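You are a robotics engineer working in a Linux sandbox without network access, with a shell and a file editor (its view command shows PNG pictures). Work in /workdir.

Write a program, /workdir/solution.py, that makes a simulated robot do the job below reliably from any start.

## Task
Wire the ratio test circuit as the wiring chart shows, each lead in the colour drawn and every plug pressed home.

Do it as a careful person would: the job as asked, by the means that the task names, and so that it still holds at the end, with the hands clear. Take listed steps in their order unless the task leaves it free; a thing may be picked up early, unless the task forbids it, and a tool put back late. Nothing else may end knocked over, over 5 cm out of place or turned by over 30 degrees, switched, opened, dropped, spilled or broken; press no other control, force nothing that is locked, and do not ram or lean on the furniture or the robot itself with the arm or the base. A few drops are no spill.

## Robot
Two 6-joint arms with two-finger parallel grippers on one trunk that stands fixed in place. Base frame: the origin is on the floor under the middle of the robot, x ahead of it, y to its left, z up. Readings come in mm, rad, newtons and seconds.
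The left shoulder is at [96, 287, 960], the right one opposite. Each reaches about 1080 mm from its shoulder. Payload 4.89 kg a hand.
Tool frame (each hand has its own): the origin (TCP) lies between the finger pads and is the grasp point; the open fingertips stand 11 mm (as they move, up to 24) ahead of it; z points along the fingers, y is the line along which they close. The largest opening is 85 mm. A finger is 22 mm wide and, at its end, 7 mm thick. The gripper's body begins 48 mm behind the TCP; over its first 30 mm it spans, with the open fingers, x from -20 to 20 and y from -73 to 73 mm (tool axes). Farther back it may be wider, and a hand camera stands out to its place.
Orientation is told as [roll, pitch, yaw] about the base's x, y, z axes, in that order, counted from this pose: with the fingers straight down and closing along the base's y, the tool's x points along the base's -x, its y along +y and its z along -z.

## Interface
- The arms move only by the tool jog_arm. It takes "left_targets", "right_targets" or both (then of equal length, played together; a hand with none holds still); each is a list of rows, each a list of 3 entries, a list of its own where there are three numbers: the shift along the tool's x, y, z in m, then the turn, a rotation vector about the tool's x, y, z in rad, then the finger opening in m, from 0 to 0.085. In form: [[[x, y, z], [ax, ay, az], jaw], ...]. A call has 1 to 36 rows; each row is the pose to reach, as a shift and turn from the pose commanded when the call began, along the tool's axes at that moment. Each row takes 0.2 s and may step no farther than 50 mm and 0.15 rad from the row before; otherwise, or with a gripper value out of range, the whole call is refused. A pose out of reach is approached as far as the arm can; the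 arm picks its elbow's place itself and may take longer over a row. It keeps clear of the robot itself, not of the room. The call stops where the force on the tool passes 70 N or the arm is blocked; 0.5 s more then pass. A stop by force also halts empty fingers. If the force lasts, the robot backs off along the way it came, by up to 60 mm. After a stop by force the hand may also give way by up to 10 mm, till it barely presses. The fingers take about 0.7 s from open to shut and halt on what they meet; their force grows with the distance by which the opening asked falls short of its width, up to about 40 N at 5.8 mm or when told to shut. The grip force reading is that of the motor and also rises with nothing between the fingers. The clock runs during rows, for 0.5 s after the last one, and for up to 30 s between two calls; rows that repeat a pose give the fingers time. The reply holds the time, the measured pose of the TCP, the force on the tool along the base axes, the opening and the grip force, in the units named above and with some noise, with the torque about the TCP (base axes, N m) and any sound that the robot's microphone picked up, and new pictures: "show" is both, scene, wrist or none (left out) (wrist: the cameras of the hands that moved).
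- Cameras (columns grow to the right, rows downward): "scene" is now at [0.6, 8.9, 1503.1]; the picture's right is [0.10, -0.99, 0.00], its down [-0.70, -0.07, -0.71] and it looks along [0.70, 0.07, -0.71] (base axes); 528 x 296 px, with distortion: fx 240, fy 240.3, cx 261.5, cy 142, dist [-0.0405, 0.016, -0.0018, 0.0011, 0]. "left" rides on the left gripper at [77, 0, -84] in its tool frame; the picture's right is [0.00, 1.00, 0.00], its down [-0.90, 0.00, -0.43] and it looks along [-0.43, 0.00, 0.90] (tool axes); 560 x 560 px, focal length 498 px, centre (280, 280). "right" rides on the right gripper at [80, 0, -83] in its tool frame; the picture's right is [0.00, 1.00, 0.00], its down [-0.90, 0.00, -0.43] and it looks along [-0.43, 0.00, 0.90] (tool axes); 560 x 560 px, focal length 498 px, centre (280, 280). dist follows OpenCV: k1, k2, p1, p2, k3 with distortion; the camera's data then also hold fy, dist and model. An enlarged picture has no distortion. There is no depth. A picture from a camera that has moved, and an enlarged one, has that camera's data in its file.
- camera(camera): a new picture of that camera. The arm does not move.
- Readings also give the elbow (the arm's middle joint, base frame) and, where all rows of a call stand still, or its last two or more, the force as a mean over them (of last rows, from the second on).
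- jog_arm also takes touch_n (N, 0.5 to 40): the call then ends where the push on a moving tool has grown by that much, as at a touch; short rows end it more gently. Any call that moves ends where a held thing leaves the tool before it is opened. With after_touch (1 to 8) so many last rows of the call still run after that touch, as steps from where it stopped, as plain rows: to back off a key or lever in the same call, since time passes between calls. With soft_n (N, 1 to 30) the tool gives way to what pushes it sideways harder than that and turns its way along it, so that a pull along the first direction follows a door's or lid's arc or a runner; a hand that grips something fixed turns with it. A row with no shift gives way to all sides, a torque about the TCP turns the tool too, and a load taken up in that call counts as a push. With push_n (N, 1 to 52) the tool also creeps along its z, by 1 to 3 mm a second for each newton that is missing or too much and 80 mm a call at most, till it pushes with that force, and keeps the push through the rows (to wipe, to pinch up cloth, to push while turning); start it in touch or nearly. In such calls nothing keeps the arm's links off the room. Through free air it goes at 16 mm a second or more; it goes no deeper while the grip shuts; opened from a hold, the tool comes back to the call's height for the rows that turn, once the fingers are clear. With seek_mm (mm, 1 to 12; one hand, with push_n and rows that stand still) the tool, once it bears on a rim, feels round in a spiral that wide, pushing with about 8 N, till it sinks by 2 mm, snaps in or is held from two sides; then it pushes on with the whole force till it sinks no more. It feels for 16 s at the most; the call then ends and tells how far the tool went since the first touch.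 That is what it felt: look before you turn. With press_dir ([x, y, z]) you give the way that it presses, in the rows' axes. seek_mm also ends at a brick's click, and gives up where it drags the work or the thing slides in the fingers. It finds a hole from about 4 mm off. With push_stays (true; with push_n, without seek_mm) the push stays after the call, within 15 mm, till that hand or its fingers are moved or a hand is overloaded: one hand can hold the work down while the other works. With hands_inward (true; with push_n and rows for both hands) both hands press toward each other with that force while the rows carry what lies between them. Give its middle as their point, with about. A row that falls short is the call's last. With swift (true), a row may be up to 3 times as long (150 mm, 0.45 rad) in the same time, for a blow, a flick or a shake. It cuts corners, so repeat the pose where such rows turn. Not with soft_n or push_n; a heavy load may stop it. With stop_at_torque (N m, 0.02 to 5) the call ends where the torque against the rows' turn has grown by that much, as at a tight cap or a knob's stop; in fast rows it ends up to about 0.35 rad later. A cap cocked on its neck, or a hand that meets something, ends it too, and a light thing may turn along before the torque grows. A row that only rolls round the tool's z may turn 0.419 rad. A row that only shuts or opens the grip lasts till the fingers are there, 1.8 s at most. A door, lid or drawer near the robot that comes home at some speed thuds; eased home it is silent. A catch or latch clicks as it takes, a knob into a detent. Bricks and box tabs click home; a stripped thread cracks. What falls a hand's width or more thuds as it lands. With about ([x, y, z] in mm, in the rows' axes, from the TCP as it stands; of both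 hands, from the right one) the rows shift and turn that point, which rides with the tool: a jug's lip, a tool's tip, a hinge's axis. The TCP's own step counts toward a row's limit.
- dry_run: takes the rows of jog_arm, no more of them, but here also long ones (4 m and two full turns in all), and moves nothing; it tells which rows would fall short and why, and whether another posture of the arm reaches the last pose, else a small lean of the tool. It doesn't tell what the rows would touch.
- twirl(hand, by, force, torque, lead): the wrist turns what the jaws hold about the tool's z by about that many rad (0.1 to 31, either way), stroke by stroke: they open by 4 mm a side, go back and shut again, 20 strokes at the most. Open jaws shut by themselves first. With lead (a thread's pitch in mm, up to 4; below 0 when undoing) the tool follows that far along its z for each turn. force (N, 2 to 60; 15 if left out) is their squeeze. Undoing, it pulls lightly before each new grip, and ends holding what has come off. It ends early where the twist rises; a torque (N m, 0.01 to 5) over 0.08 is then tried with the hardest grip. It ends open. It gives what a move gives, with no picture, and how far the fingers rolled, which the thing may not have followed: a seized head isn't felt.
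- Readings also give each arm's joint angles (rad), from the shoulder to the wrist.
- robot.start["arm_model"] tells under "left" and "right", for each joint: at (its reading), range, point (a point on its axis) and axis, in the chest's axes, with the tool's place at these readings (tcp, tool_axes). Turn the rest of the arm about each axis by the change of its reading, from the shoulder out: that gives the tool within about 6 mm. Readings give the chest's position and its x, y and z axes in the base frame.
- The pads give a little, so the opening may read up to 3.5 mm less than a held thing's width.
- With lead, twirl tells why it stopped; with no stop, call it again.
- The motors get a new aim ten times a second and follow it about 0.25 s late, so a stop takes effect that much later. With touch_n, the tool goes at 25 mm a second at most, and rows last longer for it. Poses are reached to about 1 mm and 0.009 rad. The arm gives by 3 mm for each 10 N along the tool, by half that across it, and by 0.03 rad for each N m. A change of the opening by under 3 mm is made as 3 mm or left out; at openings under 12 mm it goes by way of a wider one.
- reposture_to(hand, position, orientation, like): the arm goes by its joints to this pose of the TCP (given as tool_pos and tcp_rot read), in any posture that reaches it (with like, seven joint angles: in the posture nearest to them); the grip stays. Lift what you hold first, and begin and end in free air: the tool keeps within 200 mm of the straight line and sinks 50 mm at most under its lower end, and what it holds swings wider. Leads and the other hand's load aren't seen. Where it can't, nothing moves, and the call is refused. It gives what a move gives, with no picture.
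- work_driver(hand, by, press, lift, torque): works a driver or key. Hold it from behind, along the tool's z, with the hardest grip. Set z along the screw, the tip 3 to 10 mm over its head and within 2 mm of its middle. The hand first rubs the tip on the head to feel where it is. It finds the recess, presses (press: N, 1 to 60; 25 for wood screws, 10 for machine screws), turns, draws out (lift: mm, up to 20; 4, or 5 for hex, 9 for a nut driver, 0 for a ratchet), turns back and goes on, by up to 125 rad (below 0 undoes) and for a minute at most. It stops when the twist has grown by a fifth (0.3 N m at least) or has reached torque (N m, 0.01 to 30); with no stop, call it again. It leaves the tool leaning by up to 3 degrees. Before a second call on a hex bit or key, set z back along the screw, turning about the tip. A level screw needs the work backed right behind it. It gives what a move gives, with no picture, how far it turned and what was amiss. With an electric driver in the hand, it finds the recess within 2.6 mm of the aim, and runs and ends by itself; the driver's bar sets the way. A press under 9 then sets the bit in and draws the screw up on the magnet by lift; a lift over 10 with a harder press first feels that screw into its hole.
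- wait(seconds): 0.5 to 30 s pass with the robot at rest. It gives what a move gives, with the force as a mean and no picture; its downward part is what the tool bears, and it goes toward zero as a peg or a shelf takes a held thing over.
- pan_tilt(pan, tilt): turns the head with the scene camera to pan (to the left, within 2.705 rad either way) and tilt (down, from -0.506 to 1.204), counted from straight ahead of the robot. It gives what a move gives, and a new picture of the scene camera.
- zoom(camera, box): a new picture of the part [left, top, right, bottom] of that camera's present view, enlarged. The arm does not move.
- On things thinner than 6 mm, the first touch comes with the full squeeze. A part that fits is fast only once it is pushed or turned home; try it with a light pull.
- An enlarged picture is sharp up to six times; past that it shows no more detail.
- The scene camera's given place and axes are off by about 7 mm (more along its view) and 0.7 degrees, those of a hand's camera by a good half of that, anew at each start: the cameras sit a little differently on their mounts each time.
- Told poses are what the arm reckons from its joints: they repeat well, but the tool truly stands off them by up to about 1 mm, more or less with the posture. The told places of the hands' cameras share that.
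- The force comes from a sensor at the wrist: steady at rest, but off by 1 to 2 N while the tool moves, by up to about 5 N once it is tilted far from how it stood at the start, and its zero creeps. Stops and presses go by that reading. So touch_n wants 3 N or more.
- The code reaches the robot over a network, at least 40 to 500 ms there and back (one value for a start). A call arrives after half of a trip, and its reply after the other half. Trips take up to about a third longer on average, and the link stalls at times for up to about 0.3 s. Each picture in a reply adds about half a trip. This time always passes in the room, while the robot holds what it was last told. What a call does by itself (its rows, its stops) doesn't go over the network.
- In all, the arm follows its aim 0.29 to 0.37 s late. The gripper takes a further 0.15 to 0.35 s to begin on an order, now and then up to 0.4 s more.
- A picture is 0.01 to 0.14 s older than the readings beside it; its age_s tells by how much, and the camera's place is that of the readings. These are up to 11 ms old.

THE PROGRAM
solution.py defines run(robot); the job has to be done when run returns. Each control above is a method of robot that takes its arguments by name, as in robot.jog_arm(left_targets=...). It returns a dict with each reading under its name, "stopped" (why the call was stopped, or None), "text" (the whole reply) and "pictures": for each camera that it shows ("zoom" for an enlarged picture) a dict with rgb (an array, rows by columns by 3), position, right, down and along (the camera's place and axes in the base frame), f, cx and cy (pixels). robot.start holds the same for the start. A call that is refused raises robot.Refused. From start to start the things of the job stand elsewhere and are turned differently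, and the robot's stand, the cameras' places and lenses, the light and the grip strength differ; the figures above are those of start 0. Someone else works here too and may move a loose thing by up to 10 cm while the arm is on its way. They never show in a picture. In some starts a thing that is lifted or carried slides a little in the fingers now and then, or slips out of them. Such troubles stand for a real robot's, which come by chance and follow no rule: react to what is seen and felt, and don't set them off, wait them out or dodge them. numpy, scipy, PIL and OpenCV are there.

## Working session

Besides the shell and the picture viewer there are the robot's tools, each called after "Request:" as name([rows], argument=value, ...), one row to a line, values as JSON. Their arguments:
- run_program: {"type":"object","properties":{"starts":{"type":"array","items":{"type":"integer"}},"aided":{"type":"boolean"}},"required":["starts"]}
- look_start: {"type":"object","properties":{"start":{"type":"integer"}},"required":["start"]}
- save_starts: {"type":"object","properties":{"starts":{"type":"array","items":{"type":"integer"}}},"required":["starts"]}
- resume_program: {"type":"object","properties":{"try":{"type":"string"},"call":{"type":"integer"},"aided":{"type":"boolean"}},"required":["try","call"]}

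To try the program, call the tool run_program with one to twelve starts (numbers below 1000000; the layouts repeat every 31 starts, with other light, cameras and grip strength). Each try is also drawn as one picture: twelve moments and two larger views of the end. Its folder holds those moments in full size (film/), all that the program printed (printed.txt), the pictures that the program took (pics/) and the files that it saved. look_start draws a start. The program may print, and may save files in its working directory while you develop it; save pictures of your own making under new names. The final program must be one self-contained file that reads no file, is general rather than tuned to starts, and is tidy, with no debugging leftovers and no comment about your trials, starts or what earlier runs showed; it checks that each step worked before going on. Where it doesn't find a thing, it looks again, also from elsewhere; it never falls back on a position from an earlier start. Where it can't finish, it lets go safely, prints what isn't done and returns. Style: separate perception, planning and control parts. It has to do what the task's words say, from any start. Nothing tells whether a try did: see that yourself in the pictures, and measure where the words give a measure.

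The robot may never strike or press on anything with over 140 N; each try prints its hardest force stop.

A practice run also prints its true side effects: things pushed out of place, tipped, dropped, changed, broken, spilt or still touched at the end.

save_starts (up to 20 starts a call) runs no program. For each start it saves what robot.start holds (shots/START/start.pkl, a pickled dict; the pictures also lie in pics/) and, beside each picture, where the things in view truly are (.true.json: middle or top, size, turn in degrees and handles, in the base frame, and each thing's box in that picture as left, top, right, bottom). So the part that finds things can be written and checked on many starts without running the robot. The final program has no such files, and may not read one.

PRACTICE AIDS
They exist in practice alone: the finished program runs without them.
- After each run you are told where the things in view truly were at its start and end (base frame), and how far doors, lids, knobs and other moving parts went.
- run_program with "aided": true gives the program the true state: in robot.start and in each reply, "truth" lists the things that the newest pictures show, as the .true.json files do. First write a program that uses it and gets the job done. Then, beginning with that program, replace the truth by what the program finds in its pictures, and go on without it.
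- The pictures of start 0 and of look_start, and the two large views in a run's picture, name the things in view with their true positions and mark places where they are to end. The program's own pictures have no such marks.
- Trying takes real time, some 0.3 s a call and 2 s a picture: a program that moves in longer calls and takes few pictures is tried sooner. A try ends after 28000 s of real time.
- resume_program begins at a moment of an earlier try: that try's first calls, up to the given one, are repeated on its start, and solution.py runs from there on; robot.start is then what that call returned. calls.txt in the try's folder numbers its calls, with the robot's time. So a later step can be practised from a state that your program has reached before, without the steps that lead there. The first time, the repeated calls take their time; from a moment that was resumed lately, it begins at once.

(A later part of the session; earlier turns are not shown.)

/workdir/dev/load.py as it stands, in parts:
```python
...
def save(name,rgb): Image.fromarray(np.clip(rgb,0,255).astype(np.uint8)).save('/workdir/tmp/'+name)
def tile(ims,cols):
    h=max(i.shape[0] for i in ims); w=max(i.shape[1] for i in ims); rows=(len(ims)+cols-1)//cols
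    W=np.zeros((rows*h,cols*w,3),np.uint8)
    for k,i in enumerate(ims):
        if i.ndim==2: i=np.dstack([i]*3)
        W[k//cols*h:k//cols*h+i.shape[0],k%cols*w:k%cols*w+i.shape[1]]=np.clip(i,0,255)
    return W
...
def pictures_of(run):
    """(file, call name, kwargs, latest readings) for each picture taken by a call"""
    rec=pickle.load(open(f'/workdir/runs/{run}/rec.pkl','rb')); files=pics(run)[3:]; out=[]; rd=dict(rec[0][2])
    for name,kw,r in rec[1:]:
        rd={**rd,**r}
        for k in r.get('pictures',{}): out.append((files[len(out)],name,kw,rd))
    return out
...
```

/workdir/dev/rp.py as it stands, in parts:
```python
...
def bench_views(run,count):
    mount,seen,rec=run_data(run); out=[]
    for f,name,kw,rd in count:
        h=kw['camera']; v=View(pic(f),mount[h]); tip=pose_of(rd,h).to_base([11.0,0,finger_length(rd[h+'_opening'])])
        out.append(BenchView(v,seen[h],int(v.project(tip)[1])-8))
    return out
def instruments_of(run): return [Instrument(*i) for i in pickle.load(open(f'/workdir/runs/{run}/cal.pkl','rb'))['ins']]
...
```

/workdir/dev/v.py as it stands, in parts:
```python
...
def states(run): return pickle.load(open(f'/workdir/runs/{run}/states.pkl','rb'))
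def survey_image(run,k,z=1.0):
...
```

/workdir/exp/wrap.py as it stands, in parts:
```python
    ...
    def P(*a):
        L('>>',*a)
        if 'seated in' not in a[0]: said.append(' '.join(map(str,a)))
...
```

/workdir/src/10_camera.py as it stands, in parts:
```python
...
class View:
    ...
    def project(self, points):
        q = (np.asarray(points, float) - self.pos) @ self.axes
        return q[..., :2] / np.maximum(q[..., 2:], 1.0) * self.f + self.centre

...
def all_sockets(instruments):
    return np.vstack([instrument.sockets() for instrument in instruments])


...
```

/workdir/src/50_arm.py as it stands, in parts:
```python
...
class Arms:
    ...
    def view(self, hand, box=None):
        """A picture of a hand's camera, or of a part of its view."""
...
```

```bash
cd /workdir && cat src/50_arm.py src/60_job.py src/30_reach.py; cat exp/rec.py exp/wrap.py; cat lg.sh
```

```text
# ======================================================================================
# Control: the arms
# ======================================================================================

class Arms:
    """Moves the hands to poses in the base frame and keeps the latest readings."""
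    OPEN = 85.0
    MAX_ROWS = 36

    def __init__(self, robot):
        self.robot = robot
        self.readings = dict(robot.start)
        self.aim = {hand: self.pose(hand) for hand in HANDS}
        self.jaw = {hand: min(self.opening(hand), self.OPEN) for hand in HANDS}
        self.mount = {hand: np.zeros(6) for hand in HANDS}
        self.heard = ""

    def pose(self, hand):
        axes = Rotation.from_euler("xyz", self.readings[hand + "_tcp_rot"]).as_matrix() @ TOOL_DOWN
        pose = Pose.from_axes(self.readings[hand + "_tool_pos"], axes)
        pose.yaw = reachable_yaw(hand, pose)
        return pose

    def force(self, hand):
        return np.array(self.readings[hand + "_contact_force"], float)

    def opening(self, hand):
        return float(self.readings[hand + "_opening"])

    def holds(self, hand):
        return self.jaw[hand] == 0.0 and self.opening(hand) > 1.0

    def _rows(self, hand, path, step):
        """Rows through the poses of a path, as shifts and turns from the present aim."""
        start = last = self.aim[hand]
        rows = []
        for pose in path:
            a = np.r_[last.pos, last.yaw, last.tilt, last.roll]
            b = np.r_[pose.pos, reachable_yaw(hand, pose), pose.tilt, pose.roll]
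            n = max(1, math.ceil(np.linalg.norm((b - a)[:3]) / step),
                    math.ceil(np.linalg.norm((b - a)[3:]) / 0.135))
            for k in range(1, n + 1):
                v = a + (b - a) * k / n
                last = Pose(v[:3], *v[3:])
                rows.append(last)
        return rows or [start]

    def _targets(self, hand, poses):
        start = self.aim[hand]
        return [[((pose.pos - start.pos) @ start.axes / 1000).tolist(),
                 Rotation.from_matrix(start.axes.T @ pose.axes).as_rotvec().tolist(),
                 self.jaw[hand] / 1000] for pose in poses]

    def move_both(self, paths, step=45.0, hold=0, loaded=False, **options):
        """Plays a path for each hand given. Returns why it was stopped, or None.
        Unless the tool is loaded, the known aim is drawn toward the measured pose."""
        rows = {hand: self._rows(hand, path, step) for hand, path in paths.items()}
        count = max(map(len, rows.values())) + hold
        rows = {hand: r + r[-1:] * (count - len(r)) for hand, r in rows.items()}
        self.heard = ""
        for first in range(0, count, self.MAX_ROWS):
            part = {hand: r[first:first + self.MAX_ROWS] for hand, r in rows.items()}
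            targets = {hand + "_targets": self._targets(hand, poses) for hand, poses in part.items()}
            reply = self.robot.jog_arm(**targets, **options)
            self.readings.update(reply)
            self.heard += " ".join(line for line in reply["text"].splitlines() if line.startswith("heard"))
            for hand, poses in part.items():
                self.aim[hand] = self._blend(poses[-1], self.pose(hand), reply["stopped"], loaded)
            if reply["stopped"]:
                return reply["stopped"]
        return None

    @staticmethod
    def _blend(aim, measured, stopped, loaded):
        gap = measured.pos - aim.pos
        turns = wrap(np.array([measured.yaw - aim.yaw, measured.tilt - aim.tilt, measured.roll - aim.roll]))
        if stopped:
            share = 1.0
        elif loaded:
            share = 0.0
        else:
            share = 1.0 if np.linalg.norm(gap) > 2.0 or np.abs(turns).max() > 0.015 else 0.3
        return Pose(aim.pos + share * gap, *(np.array([aim.yaw, aim.tilt, aim.roll]) + share * turns))

    def move(self, hand, *path, jaw=None, **options):
        if jaw is not None:
            self.jaw[hand] = jaw
        return self.move_both({hand: path}, **options)

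    def grip(self, hand, jaw, loaded=True):
        """Moves the fingers alone and gives the opening that they reach."""
        self.move(hand, self.aim[hand], jaw=jaw, hold=1, loaded=loaded)
        return self.opening(hand)

    def view(self, hand, box=None):
        """A picture of a hand's camera, or of a part of its view."""
        if box is None:
            picture = self.robot.camera(camera=hand)["pictures"][hand]
        else:
            picture = self.robot.zoom(camera=hand, box=[int(v) for v in box])["pictures"]["zoom"]
        return View(picture, self.mount[hand])


# ======================================================================================
# Control: finding the instruments and looking at the bench
# ======================================================================================

CAMERA_PLACE = np.array([78.0, 0.0, -84.0])     # in the tool frame, roughly


class Trouble(Exception):
    """A step went wrong in a way that the job cannot go on from."""


def looking_at(target, distance, yaw, tilt, lean=20 * DEG):
    """The pose that has the camera this far from a target, which lies lean off the tool's axis."""
    way = np.array([-math.sin(lean), 0.0, math.cos(lean)])
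    return Pose(target, yaw, tilt).placing(CAMERA_PLACE + distance * way, target)


def parked(hand):
    return Pose([450.0, 450.0 * SIDE[hand], 1100.0])


class Lookout:
    """Carries the cameras about, and knows the instruments as each hand has measured them."""
    SEARCH = ((500, 220, 1050, 25), (520, 330, 1050, 25), (450, 200, 1150, 25), (560, 150, 1080, 35))
    CALIBRATION = ((0.12, 270, -25, 25), (0.2, 230, 20, 35), (0.45, 300, 0, 5),
                   (0.55, 230, -20, 35), (0.85, 260, 25, 20), (0.9, 230, -5, 15))
    VIEWPOINTS = ((-70, 60, 0), (50, -60, -60), (-40, -110, 0), (30, 110, -60))

    def __init__(self, arms):
        self.arms = arms
        self.instruments = None
        self.seen_by = {}

    @property
    def bench(self):
        return bench_height(self.instruments)

    def find_instruments(self):
        points = []
        for x, y, z, tilt in self.SEARCH:
            self.arms.move_both({hand: [Pose([x, y * SIDE[hand], z], 0.0, tilt * DEG)] for hand in HANDS})
            latest = [rough_sockets(self.arms.view(hand)) for hand in HANDS]
            points += latest
            for chosen in (latest, points):
                self.instruments = group_sockets(np.vstack(chosen))
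                if tuple(i.count for i in self.instruments) == SOCKET_COUNTS:
                    return
        raise Trouble("the instruments' sockets were not found")

    def read_chart(self):
        """Reads the chart, which stands behind the instruments, through enlarged pictures of the head camera."""
        robot = self.arms.robot
        self.arms.move_both({hand: [parked(hand)] for hand in HANDS})
        middle = all_sockets(self.instruments).mean(0)
        head = robot.camera(camera="scene")["pictures"]["scene"]
        for side, up, half in ((20, 290, 280), (20, 300, 210), (140, 300, 230), (-100, 300, 230), (20, 200, 260),
                               (20, 400, 260), (260, 290, 280), (-220, 290, 280)):
            target = middle + (130, side, up)
            if half != 280:
                way = target - head["position"]
                head = robot.pan_tilt(pan=math.atan2(way[1], way[0]),
                                      tilt=math.atan2(-way[2], math.hypot(*way[:2])))["pictures"]["scene"]
            view = View(head)
            corners = view.project(target + box_corners((0, 0), (-half, half), (-0.65 * half, 0.65 * half)))
            size = np.array(view.rgb.shape[1::-1])
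            box = np.r_[np.clip(corners.min(0), 0, size - 20), np.clip(corners.max(0), 20, size)]
            wires = read_chart(robot.zoom(camera="scene", box=box.astype(int).tolist())["pictures"]["zoom"]["rgb"])
            if wires:
                return wires
        raise Trouble("the wiring chart could not be read")

    def calibrate(self):
        """Looks at the sockets from several sides, which places them and the hands' cameras."""
        sockets = all_sockets(self.instruments)
        spans = {"left": (sockets[0], sockets[np.abs(sockets[:, 1] + 20).argmin()]),
                 "right": (sockets[np.abs(sockets[:, 1] - 20).argmin()], sockets[-1])}
        views = {hand: [] for hand in HANDS}
        counts = {}
        for farther in (0.0, 40.0):
            for share, distance, yaw, tilt in self.CALIBRATION:
                self.arms.move_both({hand: [looking_at(a + share * (b - a), distance + farther, yaw * DEG, tilt * DEG)]
                                     for hand, (a, b) in spans.items()})
                for hand in HANDS:
                    views[hand].append(self.arms.view(hand))
            errors = []
            for hand in HANDS:
                self.arms.mount[hand], self.seen_by[hand], error, seen = calibrate(
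                    views[hand], self.instruments, np.zeros(6))
                counts[hand] = [part.sum() * (np.mean(part > 1) > 0.6) for part in
                                np.split(seen, np.cumsum(SOCKET_COUNTS)[:-1])]
                errors.append(error)
            if max(errors) < 0.6 and np.maximum(*counts.values()).min() > 0:
                break
        else:
            raise Trouble("the sockets could not be measured")
        self.instruments = [self.seen_by[max(HANDS, key=lambda hand: counts[hand][k])][k]
                            for k in range(len(SOCKET_COUNTS))]
        for hand in HANDS:
            self.seen_by[hand] = [own if count else shared for own, shared, count in
                                  zip(self.seen_by[hand], self.instruments, counts[hand])]

    def socket(self, hand, index):
        """A socket's place for that hand, and the way that a plug goes in."""
        yaws = np.repeat([i.yaw for i in self.instruments], SOCKET_COUNTS)
        return all_sockets(self.seen_by[hand])[index], yaws[index]

    def bench_view(self, hand):
        view = self.arms.view(hand)
        tip = self.arms.pose(hand).to_base([11.0, 0.0, finger_length(self.arms.opening(hand))])
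        return BenchView(view, self.seen_by[hand], int(view.project(tip)[1]) - 8)

    def survey(self, shift=(0, 0, 0)):
        """Both hands' pictures of the whole bench."""
        middle = all_sockets(self.instruments).mean(0) + shift
        self.arms.jaw.update({hand: Arms.OPEN for hand in HANDS})
        self.arms.move_both({hand: [Pose(middle + (-250, 220 * SIDE[hand], 450))] for hand in HANDS})
        return [self.bench_view(hand) for hand in HANDS]

    def close_up(self, hand, place, opening):
        """A picture from straight above a place on the bench, with the other hand out of the way."""
        other = other_hand(hand)
        pose = looking_at(np.r_[place[:2], self.bench], 285.0, 0.0, -12 * DEG, 12 * DEG)
        self.arms.jaw[hand] = opening
        self.arms.move_both({hand: [pose], other: [parked(other)]})
        return self.bench_view(hand)


# ======================================================================================
# Planning: what an arm reaches
# ======================================================================================

ARM_BASE = {"left": np.array([60.0, 420.0, 960.0]), "right": np.array([60.0, -420.0, 960.0])}
ARM_OFFSET = 133.5                  # of the wrist from the arm's plane
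WRIST_LINK = 100.0
TOOL_LENGTH = 242.0
ARM_STRETCH = 803.0                 # shoulder to wrist, with the elbow still a little bent
WRIST_TURN = 163 * DEG              # the last joint's range, less a margin


def arm_posture(hand, pose):
    """The arm's bearing, its stretch and the angle of its last joint at a pose."""
    axes = pose.axes
    wrist = pose.pos - TOOL_LENGTH * axes[:, 2] - ARM_BASE[hand]
    radius = max(math.hypot(*wrist[:2]), ARM_OFFSET)
    bearing = math.atan2(wrist[1], wrist[0]) + SIDE[hand] * math.asin(ARM_OFFSET / radius)
    normal = heading(bearing + math.pi / 2)
    link = unit(np.cross(axes[:, 2], normal))
    inner = wrist - WRIST_LINK * link
    stretch = np.linalg.norm(inner - normal * (inner @ normal))
    return bearing, stretch, math.atan2(-link @ axes[:, 1], -link @ axes[:, 0])


def reachable_yaw(hand, pose):
    """The pose's yaw, unwrapped so that the last joint need not pass its stop to get there."""
    bearing, _, joint = arm_posture(hand, pose)
    return bearing + joint + wrap(pose.yaw - bearing - joint)


def reaches(hand, pose):
    _, stretch, joint = arm_posture(hand, pose)
    return 250.0 < stretch < ARM_STRETCH and abs(joint) < WRIST_TURN



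import pickle as _pk, time as _time, traceback as _tb
class _Rec:
    """dev only: logs calls and replies (without pixels)"""
    def __init__(s, robot):
        s.r=robot; s.start=robot.start; s.Refused=robot.Refused; s.log=[('start',{},s._strip(robot.start))]; s.t=0; s.n=0
    def _strip(s,r):
        d={k:v for k,v in r.items() if k!='pictures'}
        d['pictures']={k:{a:b for a,b in v.items() if a!='rgb'} for k,v in (r.get('pictures') or {}).items()}
        return d
    def __getattr__(s,name):
        f=getattr(s.r,name)
        def g(**kw):
            s.n+=1
            try: r=f(**kw)
            except s.Refused as e:
                s.log.append((name,kw,{'refused':str(e)})); print('REFUSED',name,e); raise
            s.log.append((name,kw,s._strip(r))); s.t=r.get('t',s.t)
            if s.n%20==0: s.save()
            return r
        return g
    def save(s): _pk.dump(s.log,open('rec.pkl','wb'))

import builtins as _bi
_run=run
def _desc(st):
    if st is None: return 'None'
    g=st.grasp
    return f'{st.plug.colour}@{st.plug.middle[:2].round()} {st.hand} '+(f'sock {st.socket}' if st.socket is not None else f'shift {st.shift[:2].round()} tw {st.twist/DEG:.0f}')+f' cost {st.cost:.1f} [{g.part} c{g.cost:.1f} x{st.plug.local(g.place)[0]:.0f} arc{g.arc:.0f} o{g.opening:.0f} t{g.pose.tilt/DEG:.0f} r{g.pose.roll/DEG:.0f} y{g.pose.yaw/DEG:.0f} z{g.pose.pos[2]-740:.0f} sl{np.linalg.norm(g.slide):.0f}]'
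def run(robot):
    np.set_printoptions(precision=1,suppress=True,linewidth=200)
    rec=_Rec(robot); log=open('log.txt','w'); states=[]; said=[]
    def npic(): return sum(len(r.get('pictures',{})) for n,k,r in rec.log[1:])
    def L(*a): log.write(f'[{rec.n} t{rec.t:.0f} p{npic()}] '+' '.join(map(str,a))+'\n'); log.flush()
    def P(*a):
        L('>>',*a)
        if 'seated in' not in a[0]: said.append(' '.join(map(str,a)))
    G=globals(); G['print']=P
    def hook(owner,name,after):
        f=owner[name] if isinstance(owner,dict) else getattr(owner,name)
        def g(*a,**k):
            t=_time.process_time(); r=f(*a,**k); after(r,_time.process_time()-t,*a); return r
        if isinstance(owner,dict): owner[name]=g
        else: setattr(owner,name,g)
    def cal(r,dt,s):
        _pk.dump(dict(mount=s.arms.mount,seen={h:[(i.centre,i.yaw,i.count) for i in s.seen_by[h]] for h in HANDS},ins=[(i.centre,i.yaw,i.count) for i in s.instruments]),open('cal.pkl','wb'))
    def nxt(st,dt,s):
        lay=s.layout
        L('STEP',len(states),_desc(st),f'{dt:.1f}s','n',len(lay.seated),len(lay.plugs),{k[:3]:round(v) for k,v in lay.certainty.items() if v<80})
        states.append(dict(nv=len(lay.views),n=rec.n,pic=npic(),leads=[(l.colour,[(p.place.copy(),p.yaw,p.score,p.socket) for p in l.plugs],l.wire and l.wire.sockets) for l in lay.leads],
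            lengths=dict(lay.lengths),certainty=dict(lay.certainty),failures=list(s.failures),depth=s.depth,
            step=st and dict(place=st.grasp.place,pose=(st.grasp.pose.pos,st.grasp.pose.yaw,st.grasp.pose.tilt,st.grasp.pose.roll),opening=st.grasp.opening,shift=st.shift,socket=st.socket,hand=st.hand,desc=_desc(st))))
        _pk.dump(states,open('states.pkl','wb'))
    hook(Lookout,'calibrate',cal); hook(Planner,'next_step',nxt)
    hook(Worker,'look_again',lambda r,dt,s,st: L('   again',_desc(st)))
    hook(Arms,'grip',lambda r,dt,s,h,j: L('   grip',j,'->',r) if j==0 else None)
    hook(G,'fit_hold',lambda r,dt,v,p,e: L('   hold',r.place,f'tilt {r.tilt/DEG:.1f} cl {r.clarity:.2f} exp',e.place))
    hook(G,'find_ring',lambda r,dt,v,p,y: L('   ring',None if r is None else r-p))
    hook(Worker,'enter',lambda r,dt,s,h,*a: L('   enter',r,s.arms.force(h)))
    hook(Worker,'press_home',lambda r,dt,s,h,aim,f: L('   home',r,s.arms.force(h),f'{aim.depth(s.arms.pose(h)):.1f}'))
    hook(Arms,'move_both',lambda r,dt,s,paths: L('   STOP',r.replace('the force on the tool changed by as much as was asked','touch').split(';')[0],[(s.pose(h).pos,s.force(h),s.opening(h)) for h in paths]) if r else None)
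    try: _run(rec)
    except BaseException:
        L(_tb.format_exc()); said.append(_tb.format_exc()[-300:])
    finally:
        rec.save(); L('END')
    _bi.print(len(states),'steps',len(said),'remarks;',said[-2:])
#!/bin/bash
# lg.sh RUN: condensed log
grep -v -E "ring \[|enter True|home True|grip 0.0 -> (12|13)\.|again|STOP stopped in row (8|9|10) \((left|right) hand\): touch \[\(array\(\[ *[0-9.]+, *-?[0-9.]+, *76[3-9]|cl 0\.(6[3-9]|7|8)" /workdir/runs/$1/log.txt | sed -E 's/stopped in row/row/; s/array//g; s/ arc0//; s/ sl0//; s/ r0 / /; s/ plug: seated in socket/ IN/; s/ +/ /g; s/ t[0-9]+ p/ p/' | cut -c1-170
```

```bash
cd /workdir && ls runs | tail -20; ls runs/010* | head -30; cat dev/rp.py dev/v.py dev/t13.py
```

```text
007_start10
007_start11
007_start2
007_start3
007_start4
007_start5
007_start6
007_start7
007_start8
007_start9
008_start3
008_start5
009_start0
009_start3
010_start1
010_start2
010_start4
010_start5
010_start6
010_start7
runs/010_start1:
cal.pkl
calls.txt
film
film.png
log.txt
pics
printed.txt
rec.pkl
solution.py
states.pkl

runs/010_start2:
cal.pkl
calls.txt
film
film.png
log.txt
pics
printed.txt
rec.pkl
solution.py
states.pkl

runs/010_start4:
cal.pkl
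calls.txt
film
film.png
log.txt
"""offline replay of a recorded run's decisions"""
from v import *
from t8 import W, desc
def bench_views(run,count):
    mount,seen,rec=run_data(run); out=[]
    for f,name,kw,rd in count:
        h=kw['camera']; v=View(pic(f),mount[h]); tip=pose_of(rd,h).to_base([11.0,0,finger_length(rd[h+'_opening'])])
        out.append(BenchView(v,seen[h],int(v.project(tip)[1])-8))
    return out
def instruments_of(run): return [Instrument(*i) for i in pickle.load(open(f'/workdir/runs/{run}/cal.pkl','rb'))['ins']]
def restore(L,S):
    L.leads=[Lead(c,[Plug(c,pl.copy(),yaw,sc,so) for pl,yaw,sc,so in ps],next((x for x in W if x.sockets==w),None)) for c,ps,w in S['leads']]
    L.lengths=dict(S['lengths']); L.certainty=dict(S['certainty'])
def setup(run,k,redo=False):
    S=states(run)[k]; P=pictures_of(run); L=Layout(W); restore(L,S)
    L.views=bench_views(run,P[S['pic']-S.get('nv',2):S['pic']])
    if redo: L.update(L.views)
    Pn=Planner(L,instruments_of(run)); Pn.failures=list(S['failures']); Pn.depth=S['depth']
    return L,Pn,P
"""v.py RUN [-c cols] [-z zoom] items: pN = picture N (1-based count), sN = survey of step N with overlay"""
from load import *
def states(run): return pickle.load(open(f'/workdir/runs/{run}/states.pkl','rb'))
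def survey_image(run,k,z=1.0):
    S=states(run)[k]; mount,seen,rec=run_data(run); F=pics(run)[3:]; ims=[]
    for h,f in zip(HANDS,F[S['pic']-S.get('nv',2):S['pic']]):
        v=View(pic(f),mount[h]); im=cv2.resize(v.rgb,None,fx=z,fy=z,interpolation=cv2.INTER_CUBIC)
        for n,(c,ps,w) in enumerate(S['leads']):
            for pl,yaw,sc,so in ps:
                p=Plug(c,pl,yaw,sc,so)
                if so is None:
                    q=np.round(v.project(p.point(22.0))*z).astype(int)
                    cv2.putText(im,str(n),(q[0]-4,q[1]+4),0,0.42,(200,0,200),1,cv2.LINE_AA)
                    cv2.circle(im,tuple(np.round(v.project(p.middle)*z).astype(int)),2,(255,255,255),-1)
        st=S['step']
        if st:
            P=Pose(*st['pose']); o=st['opening']/2
            for s in (1,-1):
                c=P.to_base([[x,s*y,24] for x,y in ((-11,o),(11,o),(11,o+7),(-11,o+7))])
                cv2.polylines(im,[np.round(v.project(c)*z*16).astype(np.int32)],True,(255,0,255),1,cv2.LINE_AA,4)
            if st['shift'] is not None:
                a,b=np.round(v.project(np.array([st['place'],st['place']+st['shift']]))*z).astype(int)
                cv2.arrowedLine(im,tuple(a),tuple(b),(255,0,255),1,cv2.LINE_AA,0,0.1)
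        im=im[int(40*z):int(370*z)][::-1,::-1] if False else im[int(40*z):int(370*z)]
        ims.append(im.copy())
    cv2.putText(ims[1],f's{k}',(3,14),0,0.5,(255,0,255),1)
    return ims[::-1]
if __name__=='__main__':
    a=sys.argv[1:]; cols=2; z=1.0; ims=[]; run=None
    while a:
        x=a.pop(0)
        if x=='-c': cols=int(a.pop(0))
        elif x=='-z': z=float(a.pop(0))
        elif '_start' in x: run=x
        elif x[0]=='s': ims+=survey_image(run,int(x[1:]),z)
        else:
            f=pics(run)[3:][int(x[1:])-1]; im=pic(f)['rgb']
            if 'zoom' in f: im=cv2.resize(im,(560,560*im.shape[0]//im.shape[1]),interpolation=cv2.INTER_AREA)
            else: im=im[:400]
            im=cv2.resize(im,None,fx=z,fy=z,interpolation=cv2.INTER_CUBIC if z>1 else cv2.INTER_AREA).copy(); cv2.putText(im,run[4:]+' '+x,(3,14),0,0.5,(255,0,255),1); ims.append(im)
    save('v.png',tile(ims,cols))
from rp import *
import time
run=sys.argv[1]
for k in map(int,sys.argv[2:]):
    t=time.time(); L,Pn,P=setup(run,k,True); t1=time.time()
    print(k,desc(Pn.next_step()),f'{t1-t:.1f} {time.time()-t1:.1f}',{k:round(v) for k,v in L.certainty.items()})
```

```bash
cd /workdir && ./lg.sh 010_start1 | head -70
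```

```text
[27 p18] STEP 0 blue@[797. -59.] left sock 6 cost 5.0 [body c2.0 x-18 o20 t10 y-87 z27] 0.1s n 0 16 {}
[43 p20] >> blue IN 7
[47 p22] STEP 1 blue@[792. 56.] left sock 2 cost 0.0 [body c0.0 x-18 o24 t10 y-69 z27] 0.0s n 1 16 {}
[62 p24] >> blue IN 3
[66 p26] STEP 2 yellow@[ 792. -174.] right sock 14 cost 3.0 [body c0.0 x-18 o24 t10 y93 z27] 0.1s n 2 16 {}
[82 p28] >> yellow IN 15
[86 p30] STEP 3 yellow@[ 806. -223.] right sock 12 cost 2.0 [body c2.0 x-18 o24 t10 y52 z27] 0.0s n 3 16 {}
[102 p32] >> yellow IN 13
[106 p34] STEP 4 red@[780. 277.] left sock 0 cost 11.5 [body c8.5 x-24 o24 t10 y-78 z30 sl18] 0.1s n 4 16 {}
[108 p35] >> red plug: there is no room for the fingers
[111 p37] STEP 5 red@[779. 277.] left sock 0 cost 10.4 [body c7.4 x-15 o18 t10 y-80 z30 sl17] 0.1s n 4 16 {}
[113 p38] >> red plug: there is no room for the fingers
[116 p40] STEP 6 red@[779. 277.] left shift [-152. 87.] tw 0 cost 18.5 [cord c2.6 x-90 arc50 o16 t4 y-78 z25] 1.5s n 4 16 {}
[121 p41] STOP row 9 (left hand): touch [(([768.2, 340. , 766.6]), ([0. , 1.1, 1.4]), 11.6)]
[123 p41] grip 0.0 -> 3.2
[131 p43] STEP 7 red@[ 705. -168.] right sock 13 cost 0.0 [body c0.0 x-18 o24 t10 y100 z27] 0.1s n 4 16 {}
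[146 p45] >> red IN 14
[150 p47] STEP 8 red@[ 780. -128.] right sock 9 cost 0.0 [body c0.0 x-18 o24 t10 y77 z27] 0.0s n 5 16 {}
[166 p49] >> red IN 10
[170 p51] STEP 9 yellow@[703. 48.] right sock 11 cost 0.0 [body c0.0 x-18 o24 t10 y93 z27] 0.0s n 6 16 {}
[186 p53] >> yellow IN 12
[190 p55] STEP 10 yellow@[734. -19.] left sock 7 cost 0.0 [body c0.0 x-18 o24 t10 y75 z27] 0.0s n 7 16 {}
[206 p57] >> yellow IN 8
[210 p59] STEP 11 red@[737. 358.] left sock 0 cost 3.0 [body c0.0 x-18 o24 t10 y-63 z27] 0.1s n 8 16 {}
[226 p61] >> red IN 1
[230 p63] STEP 12 red@[658. 361.] left shift [82. 22.] tw 0 cost 18.6 [cord c1.2 x-146 arc160 o16 t4 y35 z25] 0.9s n 9 16 {}
[237 p64] grip 0.0 -> 2.0
[245 p66] STEP 13 red@[680. 396.] left shift [ 35. -20.] tw 0 cost 18.2 [end c9.2 x13 o18 t10 y93 z30] 0.9s n 9 16 {}
[251 p67] grip 0.0 -> 0.0
[252 p67] >> red plug: the fingers shut to 0.0 mm
[256 p69] STEP 14 red@[680. 396.] left shift [ 35. -20.] tw 0 cost 26.3 [end c17.3 x13 o18 t10 y92 z30] 0.9s n 9 16 {}
[262 p70] grip 0.0 -> 0.0
[263 p70] >> red plug: the fingers shut to 0.0 mm
[267 p72] STEP 15 red@[680. 396.] left shift [55. 0.] tw 0 cost 28.8 [cord c1.0 x-178 arc160 o16 t4 y28 z25] 0.8s n 9 16 {}
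[274 p73] grip 0.0 -> 2.4
[282 p75] STEP 16 red@[712. 467.] left shift [ 35. -20.] tw 0 cost 18.6 [end c9.6 x13 o12 t10 y87 z30] 0.8s n 9 16 {}
[288 p76] grip 0.0 -> 0.0
[289 p76] >> red plug: the fingers shut to 0.0 mm
[293 p78] STEP 17 red@[712. 467.] left shift [ 35. -20.] tw 0 cost 26.5 [end c17.5 x13 o12 t10 y87 z30] 0.7s n 9 16 {}
[299 p79] grip 0.0 -> 0.0
[300 p79] >> red plug: the fingers shut to 0.0 mm
[304 p81] STEP 18 red@[712. 467.] left shift [ 35. -20.] tw 0 cost 34.6 [end c25.6 x13 o12 t10 y86 z30] 0.8s n 9 16 {}
[310 p82] grip 0.0 -> 0.0
[311 p82] >> red plug: the fingers shut to 0.0 mm
[315 p84] STEP 19 red@[712. 467.] left shift [35. 20.] tw 0 cost 35.8 [cord c2.7 x-127 arc110 o12 t4 y19 z25] 0.8s n 9 16 {}
[322 p85] grip 0.0 -> 3.2
[330 p87] STEP 20 red@[751. 538.] left shift [ -60. -222.] tw 0 cost 19.1 [cord c0.6 x-93 arc70 o16 t4 y6 z25] 0.6s n 9 16 {}
[337 p88] grip 0.0 -> 2.8
[345 p90] STEP 21 red@[657. 395.] left shift [-13. -22.] tw -80 cost 18.2 [end c7.5 x13 o12 t0 y-3 z29] 0.6s n 9 16 {}
[351 p91] grip 0.0 -> 4.0
[362 p95] STEP 22 red@[613. 349.] left sock 4 cost 0.0 [body c0.0 x-18 o24 t10 y111 z27] 0.0s n 9 16 {}
[375 p97] >> red plug: it sits badly in the fingers
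[379 p99] STEP 23 red@[712. 200.] left sock 4 cost 0.2 [body c0.2 x-18 o24 t10 y130 z27] 0.0s n 9 16 {}
[385 p100] grip 0.0 -> 18.0
[386 p100] >> red plug: the fingers shut to 18.0 mm
[390 p102] STEP 24 red@[712. 200.] left sock 4 cost 8.2 [body c8.2 x-18 o24 t10 y129 z27] 0.1s n 9 16 {}
[396 p103] grip 0.0 -> 18.0
[397 p103] >> red plug: the fingers shut to 18.0 mm
[401 p105] STEP 25 red@[712. 200.] left shift [-22. 12.] tw -40 cost 11.7 [body c2.0 x-2 o22 t0 y130 z25] 0.7s n 9 16 {}
[407 p106] grip 0.0 -> 18.0
[408 p106] >> red plug: the fingers shut to 18.0 mm
[412 p108] STEP 26 red@[712. 200.] left shift [-39. 10.] tw -40 cost 12.2 [body c2.2 x-30 o22 t0 y130 z25] 0.7s n 9 16 {}
[418 p109] grip 0.0 -> 4.0
[426 p111] STEP 27 red@[671. 205.] left sock 4 cost 0.0 [body c0.0 x-18 o24 t10 y131 z27] 0.0s n 9 16 {}
[432 p112] grip 0.0 -> 18.4
[433 p112] >> red plug: the fingers shut to 18.4 mm
[437 p114] STEP 28 red@[671. 205.] left sock 4 cost 8.0 [body c8.0 x-18 o24 t10 y131 z27] 0.1s n 9 16 {}
[443 p115] grip 0.0 -> 18.4
[444 p115] >> red plug: the fingers shut to 18.4 mm
[448 p117] STEP 29 red@[671. 205.] left shift [-28. 28.] tw -40 cost 12.3 [body c2.0 x-30 o22 t0 y131 z25] 0.9s n 9 16 {}
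```

```bash
cd /workdir && ./lg.sh 010_start1 | sed -n 70,100p; ./lg.sh 010_start1 | tail -8; cd dev && python3 v.py 010_start1 -c 2 -z 1.4 s0 s6 s79
```

```text
[448 p117] STEP 29 red@[671. 205.] left shift [-28. 28.] tw -40 cost 12.3 [body c2.0 x-30 o22 t0 y131 z25] 0.9s n 9 16 {}
[454 p118] grip 0.0 -> 18.0
[455 p118] >> red plug: the fingers shut to 18.0 mm
[459 p120] STEP 30 red@[671. 205.] left shift [-20. 35.] tw -40 cost 12.0 [body c2.0 x-2 o22 t0 y131 z25] 1.0s n 9 16 {}
[465 p121] grip 0.0 -> 18.4
[466 p121] >> red plug: the fingers shut to 18.4 mm
[470 p123] STEP 31 blue@[596. 191.] left sock 1 cost 2.0 [body c2.0 x-18 o24 t10 y143 z27] 0.0s n 9 16 {}
[486 p125] >> blue IN 2
[490 p127] STEP 32 blue@[832. 403.] left shift [-82. 22.] tw 0 cost 13.8 [cord c0.8 x-78 arc40 o16 t4 y16 z25] 0.6s n 10 16 {}
[497 p128] grip 0.0 -> 2.8
[498 p128] STOP row 7 (left hand): touch [(([769.5, 373.3, 798.8]), ([ 4.4, -0.5, -1.9]), 2.8)]
[499 p128] STOP row 2 (left hand): touch [(([769.8, 373.8, 802.8]), ([ 6.3, 0.1, -3.1]), 2.8)]
[500 p128] STOP row 2 (left hand): touch [(([769.8, 373.3, 804.2]), ([ 7.9, 0.3, -3.7]), 2.8)]
[500 p128] >> blue plug: it is caught on something
[501 p128] STOP row 7 (left hand): touch [(([765.8, 372.3, 780.7]), ([-1.1, -0.6, 0.4]), 2.8)]
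[506 p130] STEP 33 blue@[828. 382.] left shift [-65. 113.] tw 0 cost 16.0 [cord c0.5 x-128 arc91 o16 t4 y1 z25] 0.5s n 10 16 {}
[508 p131] >> blue plug: there is no room for the fingers
[511 p133] STEP 34 blue@[827. 382.] left shift [-65. 113.] tw 0 cost 16.1 [cord c1.2 x-118 arc80 o16 t4 y4 z25] 0.6s n 10 16 {}
[513 p134] >> blue plug: there is no room for the fingers
[516 p136] STEP 35 blue@[832. 383.] left shift [-57. 100.] tw 0 cost 18.1 [cord c0.5 x-148 arc111 o16 t4 y2 z25] 0.5s n 10 16 {}
[518 p137] >> blue plug: there is no room for the fingers
[521 p139] STEP 36 blue@[833. 382.] left shift [-57. 100.] tw 0 cost 24.8 [cord c8.5 x-137 arc101 o16 t4 y-1 z25] 0.5s n 10 16 {}
[523 p140] >> blue plug: there is no room for the fingers
[526 p142] STEP 37 blue@[834. 383.] left shift [-57. 100.] tw 0 cost 26.2 [cord c8.5 x-147 arc111 o16 t4 y0 z25] 0.5s n 10 16 {}
[528 p143] >> blue plug: there is no room for the fingers
[531 p145] STEP 38 blue@[833. 383.] left shift [-30. 111.] tw 0 cost 26.4 [cord c0.5 x-157 arc121 o16 t4 y0 z25] 0.5s n 10 16 {}
[533 p146] >> blue plug: there is no room for the fingers
[536 p148] STEP 39 blue@[829. 382.] left shift [-65. 113.] tw 0 cost 28.4 [cord c13.5 x-117 arc81 o12 t22 y8 z27] 0.5s n 10 16 {}
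[538 p149] >> blue plug: there is no room for the fingers
[541 p151] STEP 40 blue@[830. 382.] left shift [-65. 113.] tw 0 cost 31.6 [cord c16.8 x-118 arc81 o16 t4 y1 z25] 0.5s n 10 16 {}
[543 p152] >> blue plug: there is no room for the fingers
[738 p269] >> blue plug: there is no room for the fingers
[739 p269] >> Not done: socket 5 from the left has no red plug pressed home.
[739 p269] >> Not done: socket 6 from the left has no blue plug pressed home.
[739 p269] >> Not done: socket 4 from the left has no black plug pressed home.
[739 p269] >> Not done: socket 11 from the left has no black plug pressed home.
[739 p269] >> Not done: socket 9 from the left has no green plug pressed home.
[739 p269] >> Not done: socket 16 from the left has no green plug pressed home.
[739 p269] END
```

View /workdir/tmp/v.png

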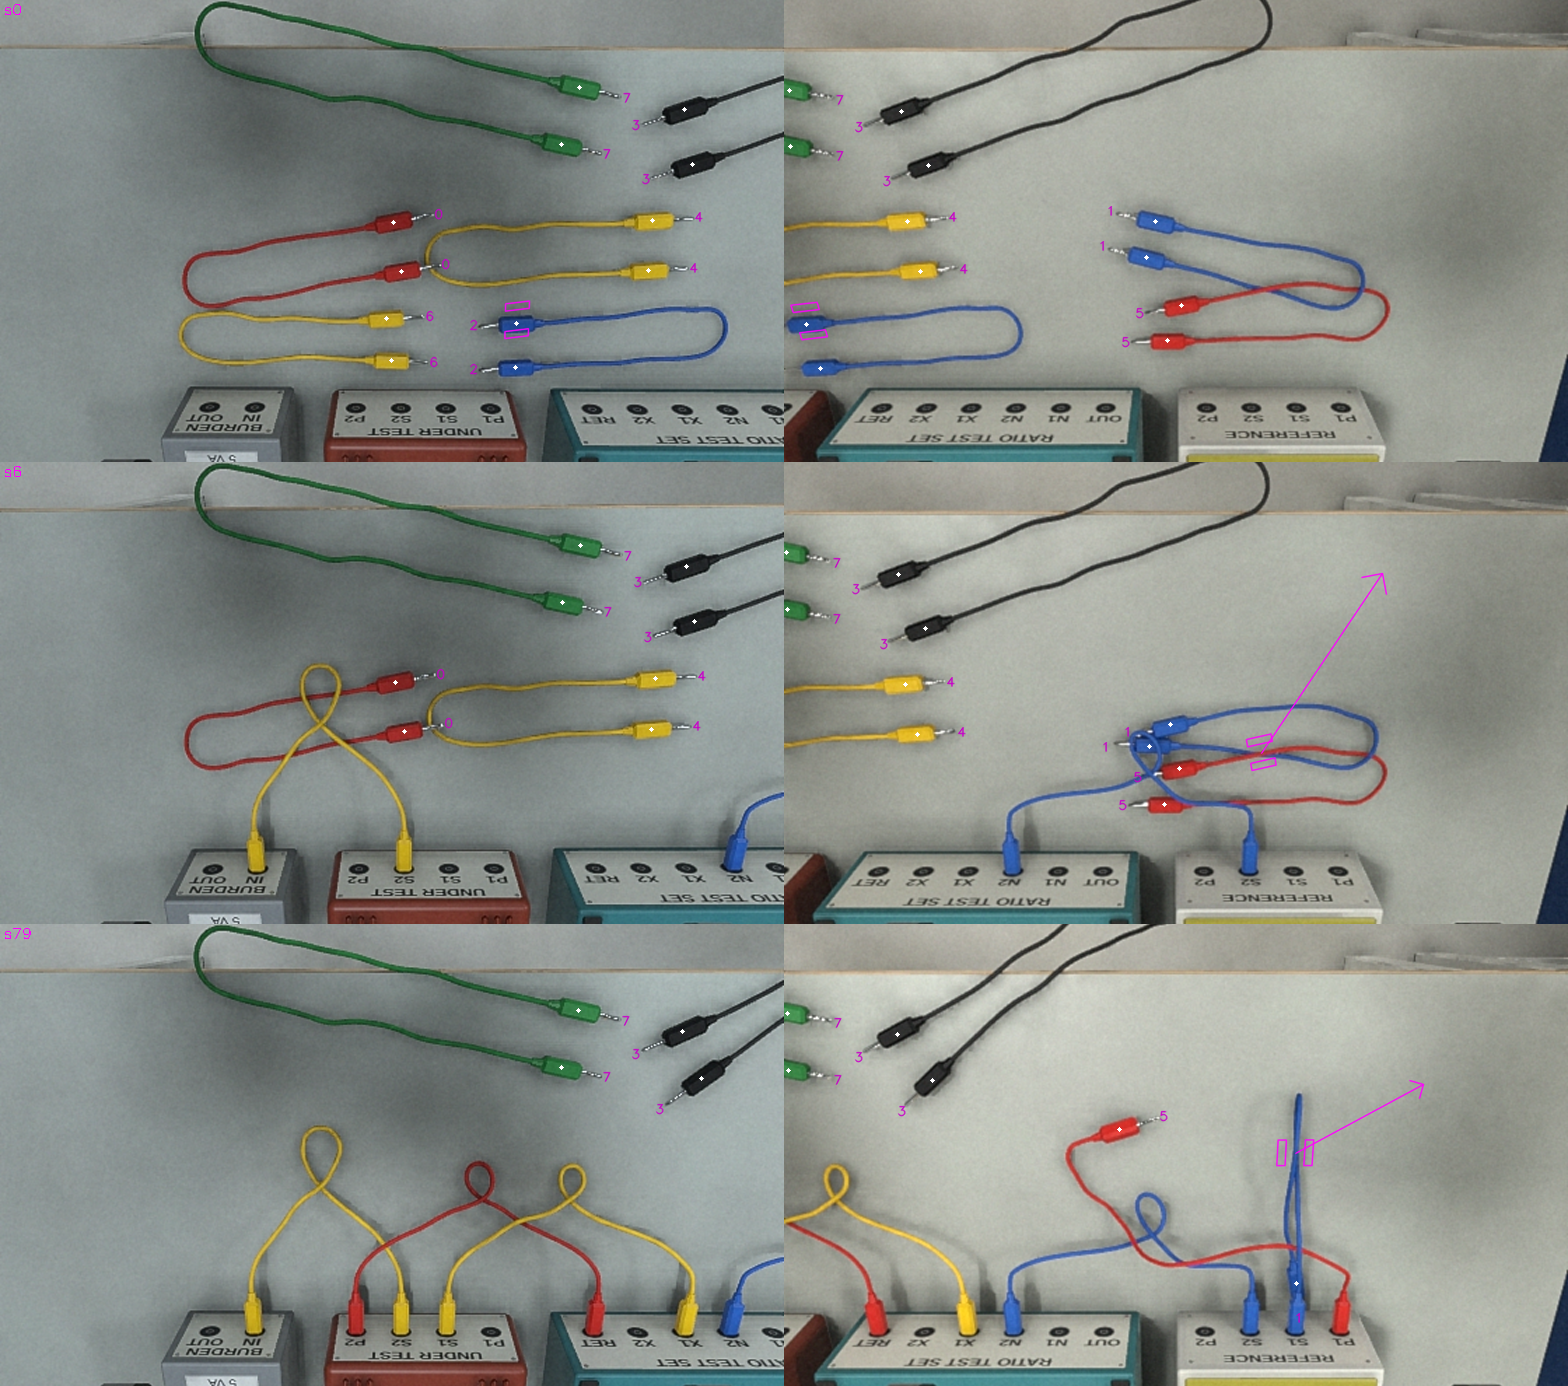

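```bash
cd /workdir/dev && cat > half.py <<'E'
"""half.py RUN side(l/r) cols zoom steps...: one hand's survey of several steps"""
from v import *
run,side,cols,z=sys.argv[1],sys.argv[2],int(sys.argv[3]),float(sys.argv[4]); ims=[]
for k in sys.argv[5:]:
    if '_start' in k: run=k; continue
    if k in 'lr': side=k; continue
    im=survey_image(run,int(k),z)[1 if side=='l' else 0].copy(); cv2.putText(im,f'{run[4:]} s{k}',(3,int(325*z)),0,0.5,(255,0,255),1); ims.append(im)
save('v.png',tile(ims,cols))
E
python3 half.py 010_start1 l 3 0.9 7 11 12 13 15 16 19 20 21 22 23 27 31 32 33
```

```text
(no output)
```

View /workdir/tmp/v.png

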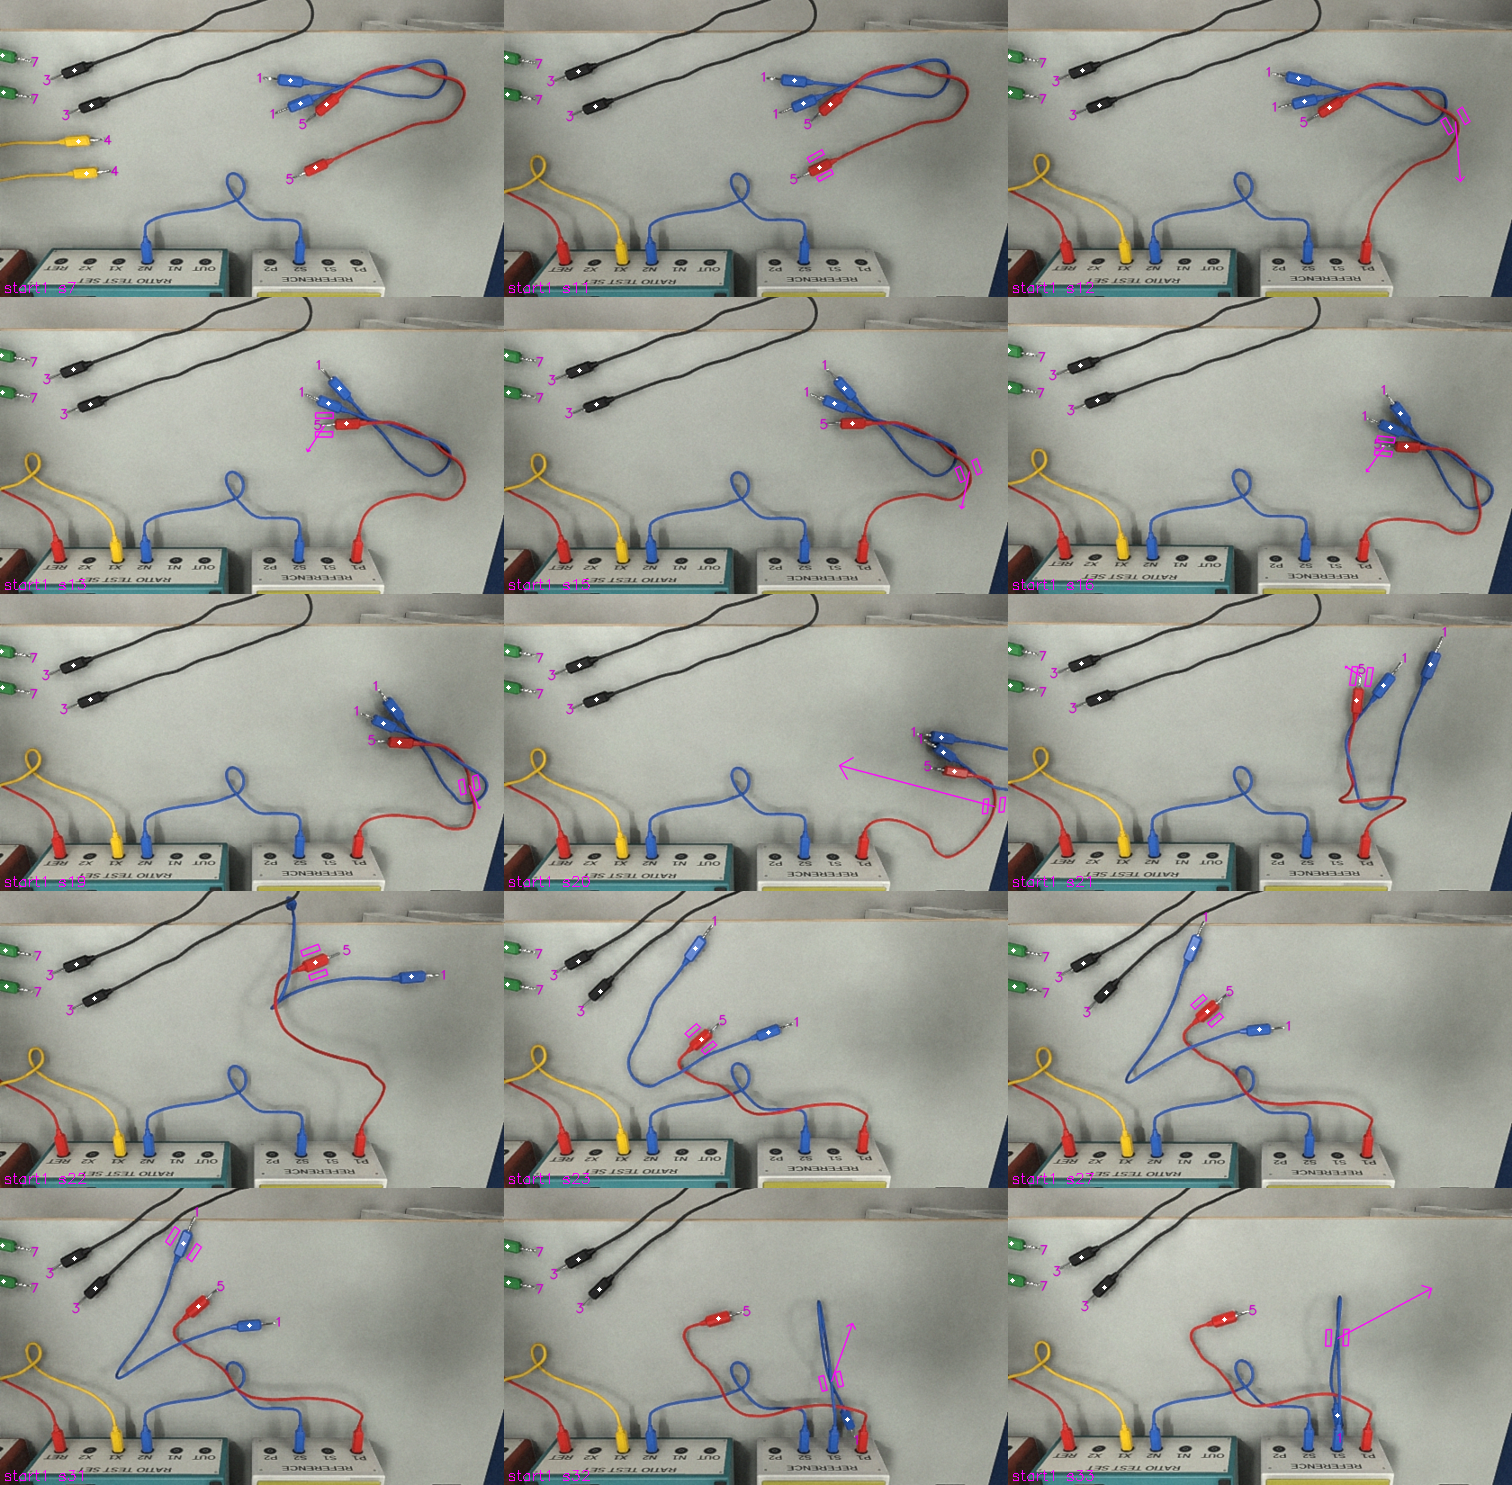

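```bash
cd /workdir/dev && cat fin.py; cat > top.py <<'E'
"""top.py cols RUN steps...: bench seen from above (robot at the bottom), 1 px = 1.5 mm"""
from rp import *
def top(run,k,res=1.5):
    S=states(run); P=pictures_of(run)
    if k<0: views=bench_views(run,[p for p in P if p[1]=='camera'][-2:])
    else: views=bench_views(run,P[S[k]['pic']-S[k].get('nv',2):][:2])
    X,Y=np.meshgrid(np.arange(900,540,-res),np.arange(560,-560,-res),indexing='ij')
    pts=np.dstack([X,Y,0*X+745]); ims=[]
    for v in views:
        px=v.view.project(pts).astype(np.float32)
        ims.append(cv2.remap(v.view.rgb,px[...,0],px[...,1],cv2.INTER_LINEAR))
    mid=np.mean([v.view.pos[1] for v in views])
    im=np.where((Y>mid)[...,None],ims[0],ims[1]).astype(np.uint8).copy()
    to=lambda p:(int((560-p[1])/res),int((900-p[0])/res))
    for n,s in enumerate(all_sockets(instruments_of(run))): cv2.putText(im,str(n),(to(s)[0]-5,12),0,0.4,(255,0,255),1)
    if k>=0 and S[k]['step']:
        st=S[k]['step']; cv2.circle(im,to(st['place']),9,(255,0,255),1)
        end=st['place']+st['shift'] if st['shift'] is not None else all_sockets(instruments_of(run))[st['socket']]
        cv2.line(im,to(st['place']),to(end),(255,0,255),1)
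    cv2.putText(im,f'{run} s{k}',(3,im.shape[0]-4),0,0.45,(255,0,255),1)
    return im
if __name__=='__main__':
    ims=[]
    for a in sys.argv[2:]:
        if '_start' in a: run=a
        else: ims.append(top(run,int(a)))
    save('v.png',tile(ims,int(sys.argv[1])))
E
python3 top.py 2 009_start0 0 -1 009_start3 0 -1 010_start2 0 -1 010_start4 0 -1 010_start5 0 -1 010_start6 0 -1 010_start7 0 -1
```

```text
"""final survey of runs, both cameras, turned upright"""
from load import *
ims=[]
for run in sys.argv[1:]:
    F=[f for f in pics(run) if 'zoom' not in f][-2:]
    for f in F:
        im=cv2.resize(pic(f)['rgb'][120:370][::-1,::-1],None,fx=1.35,fy=1.35,interpolation=cv2.INTER_CUBIC).copy(); cv2.putText(im,run,(3,im.shape[0]-6),0,0.5,(255,0,255),1); ims.append(im)
save('v.png',tile(ims,2))
```

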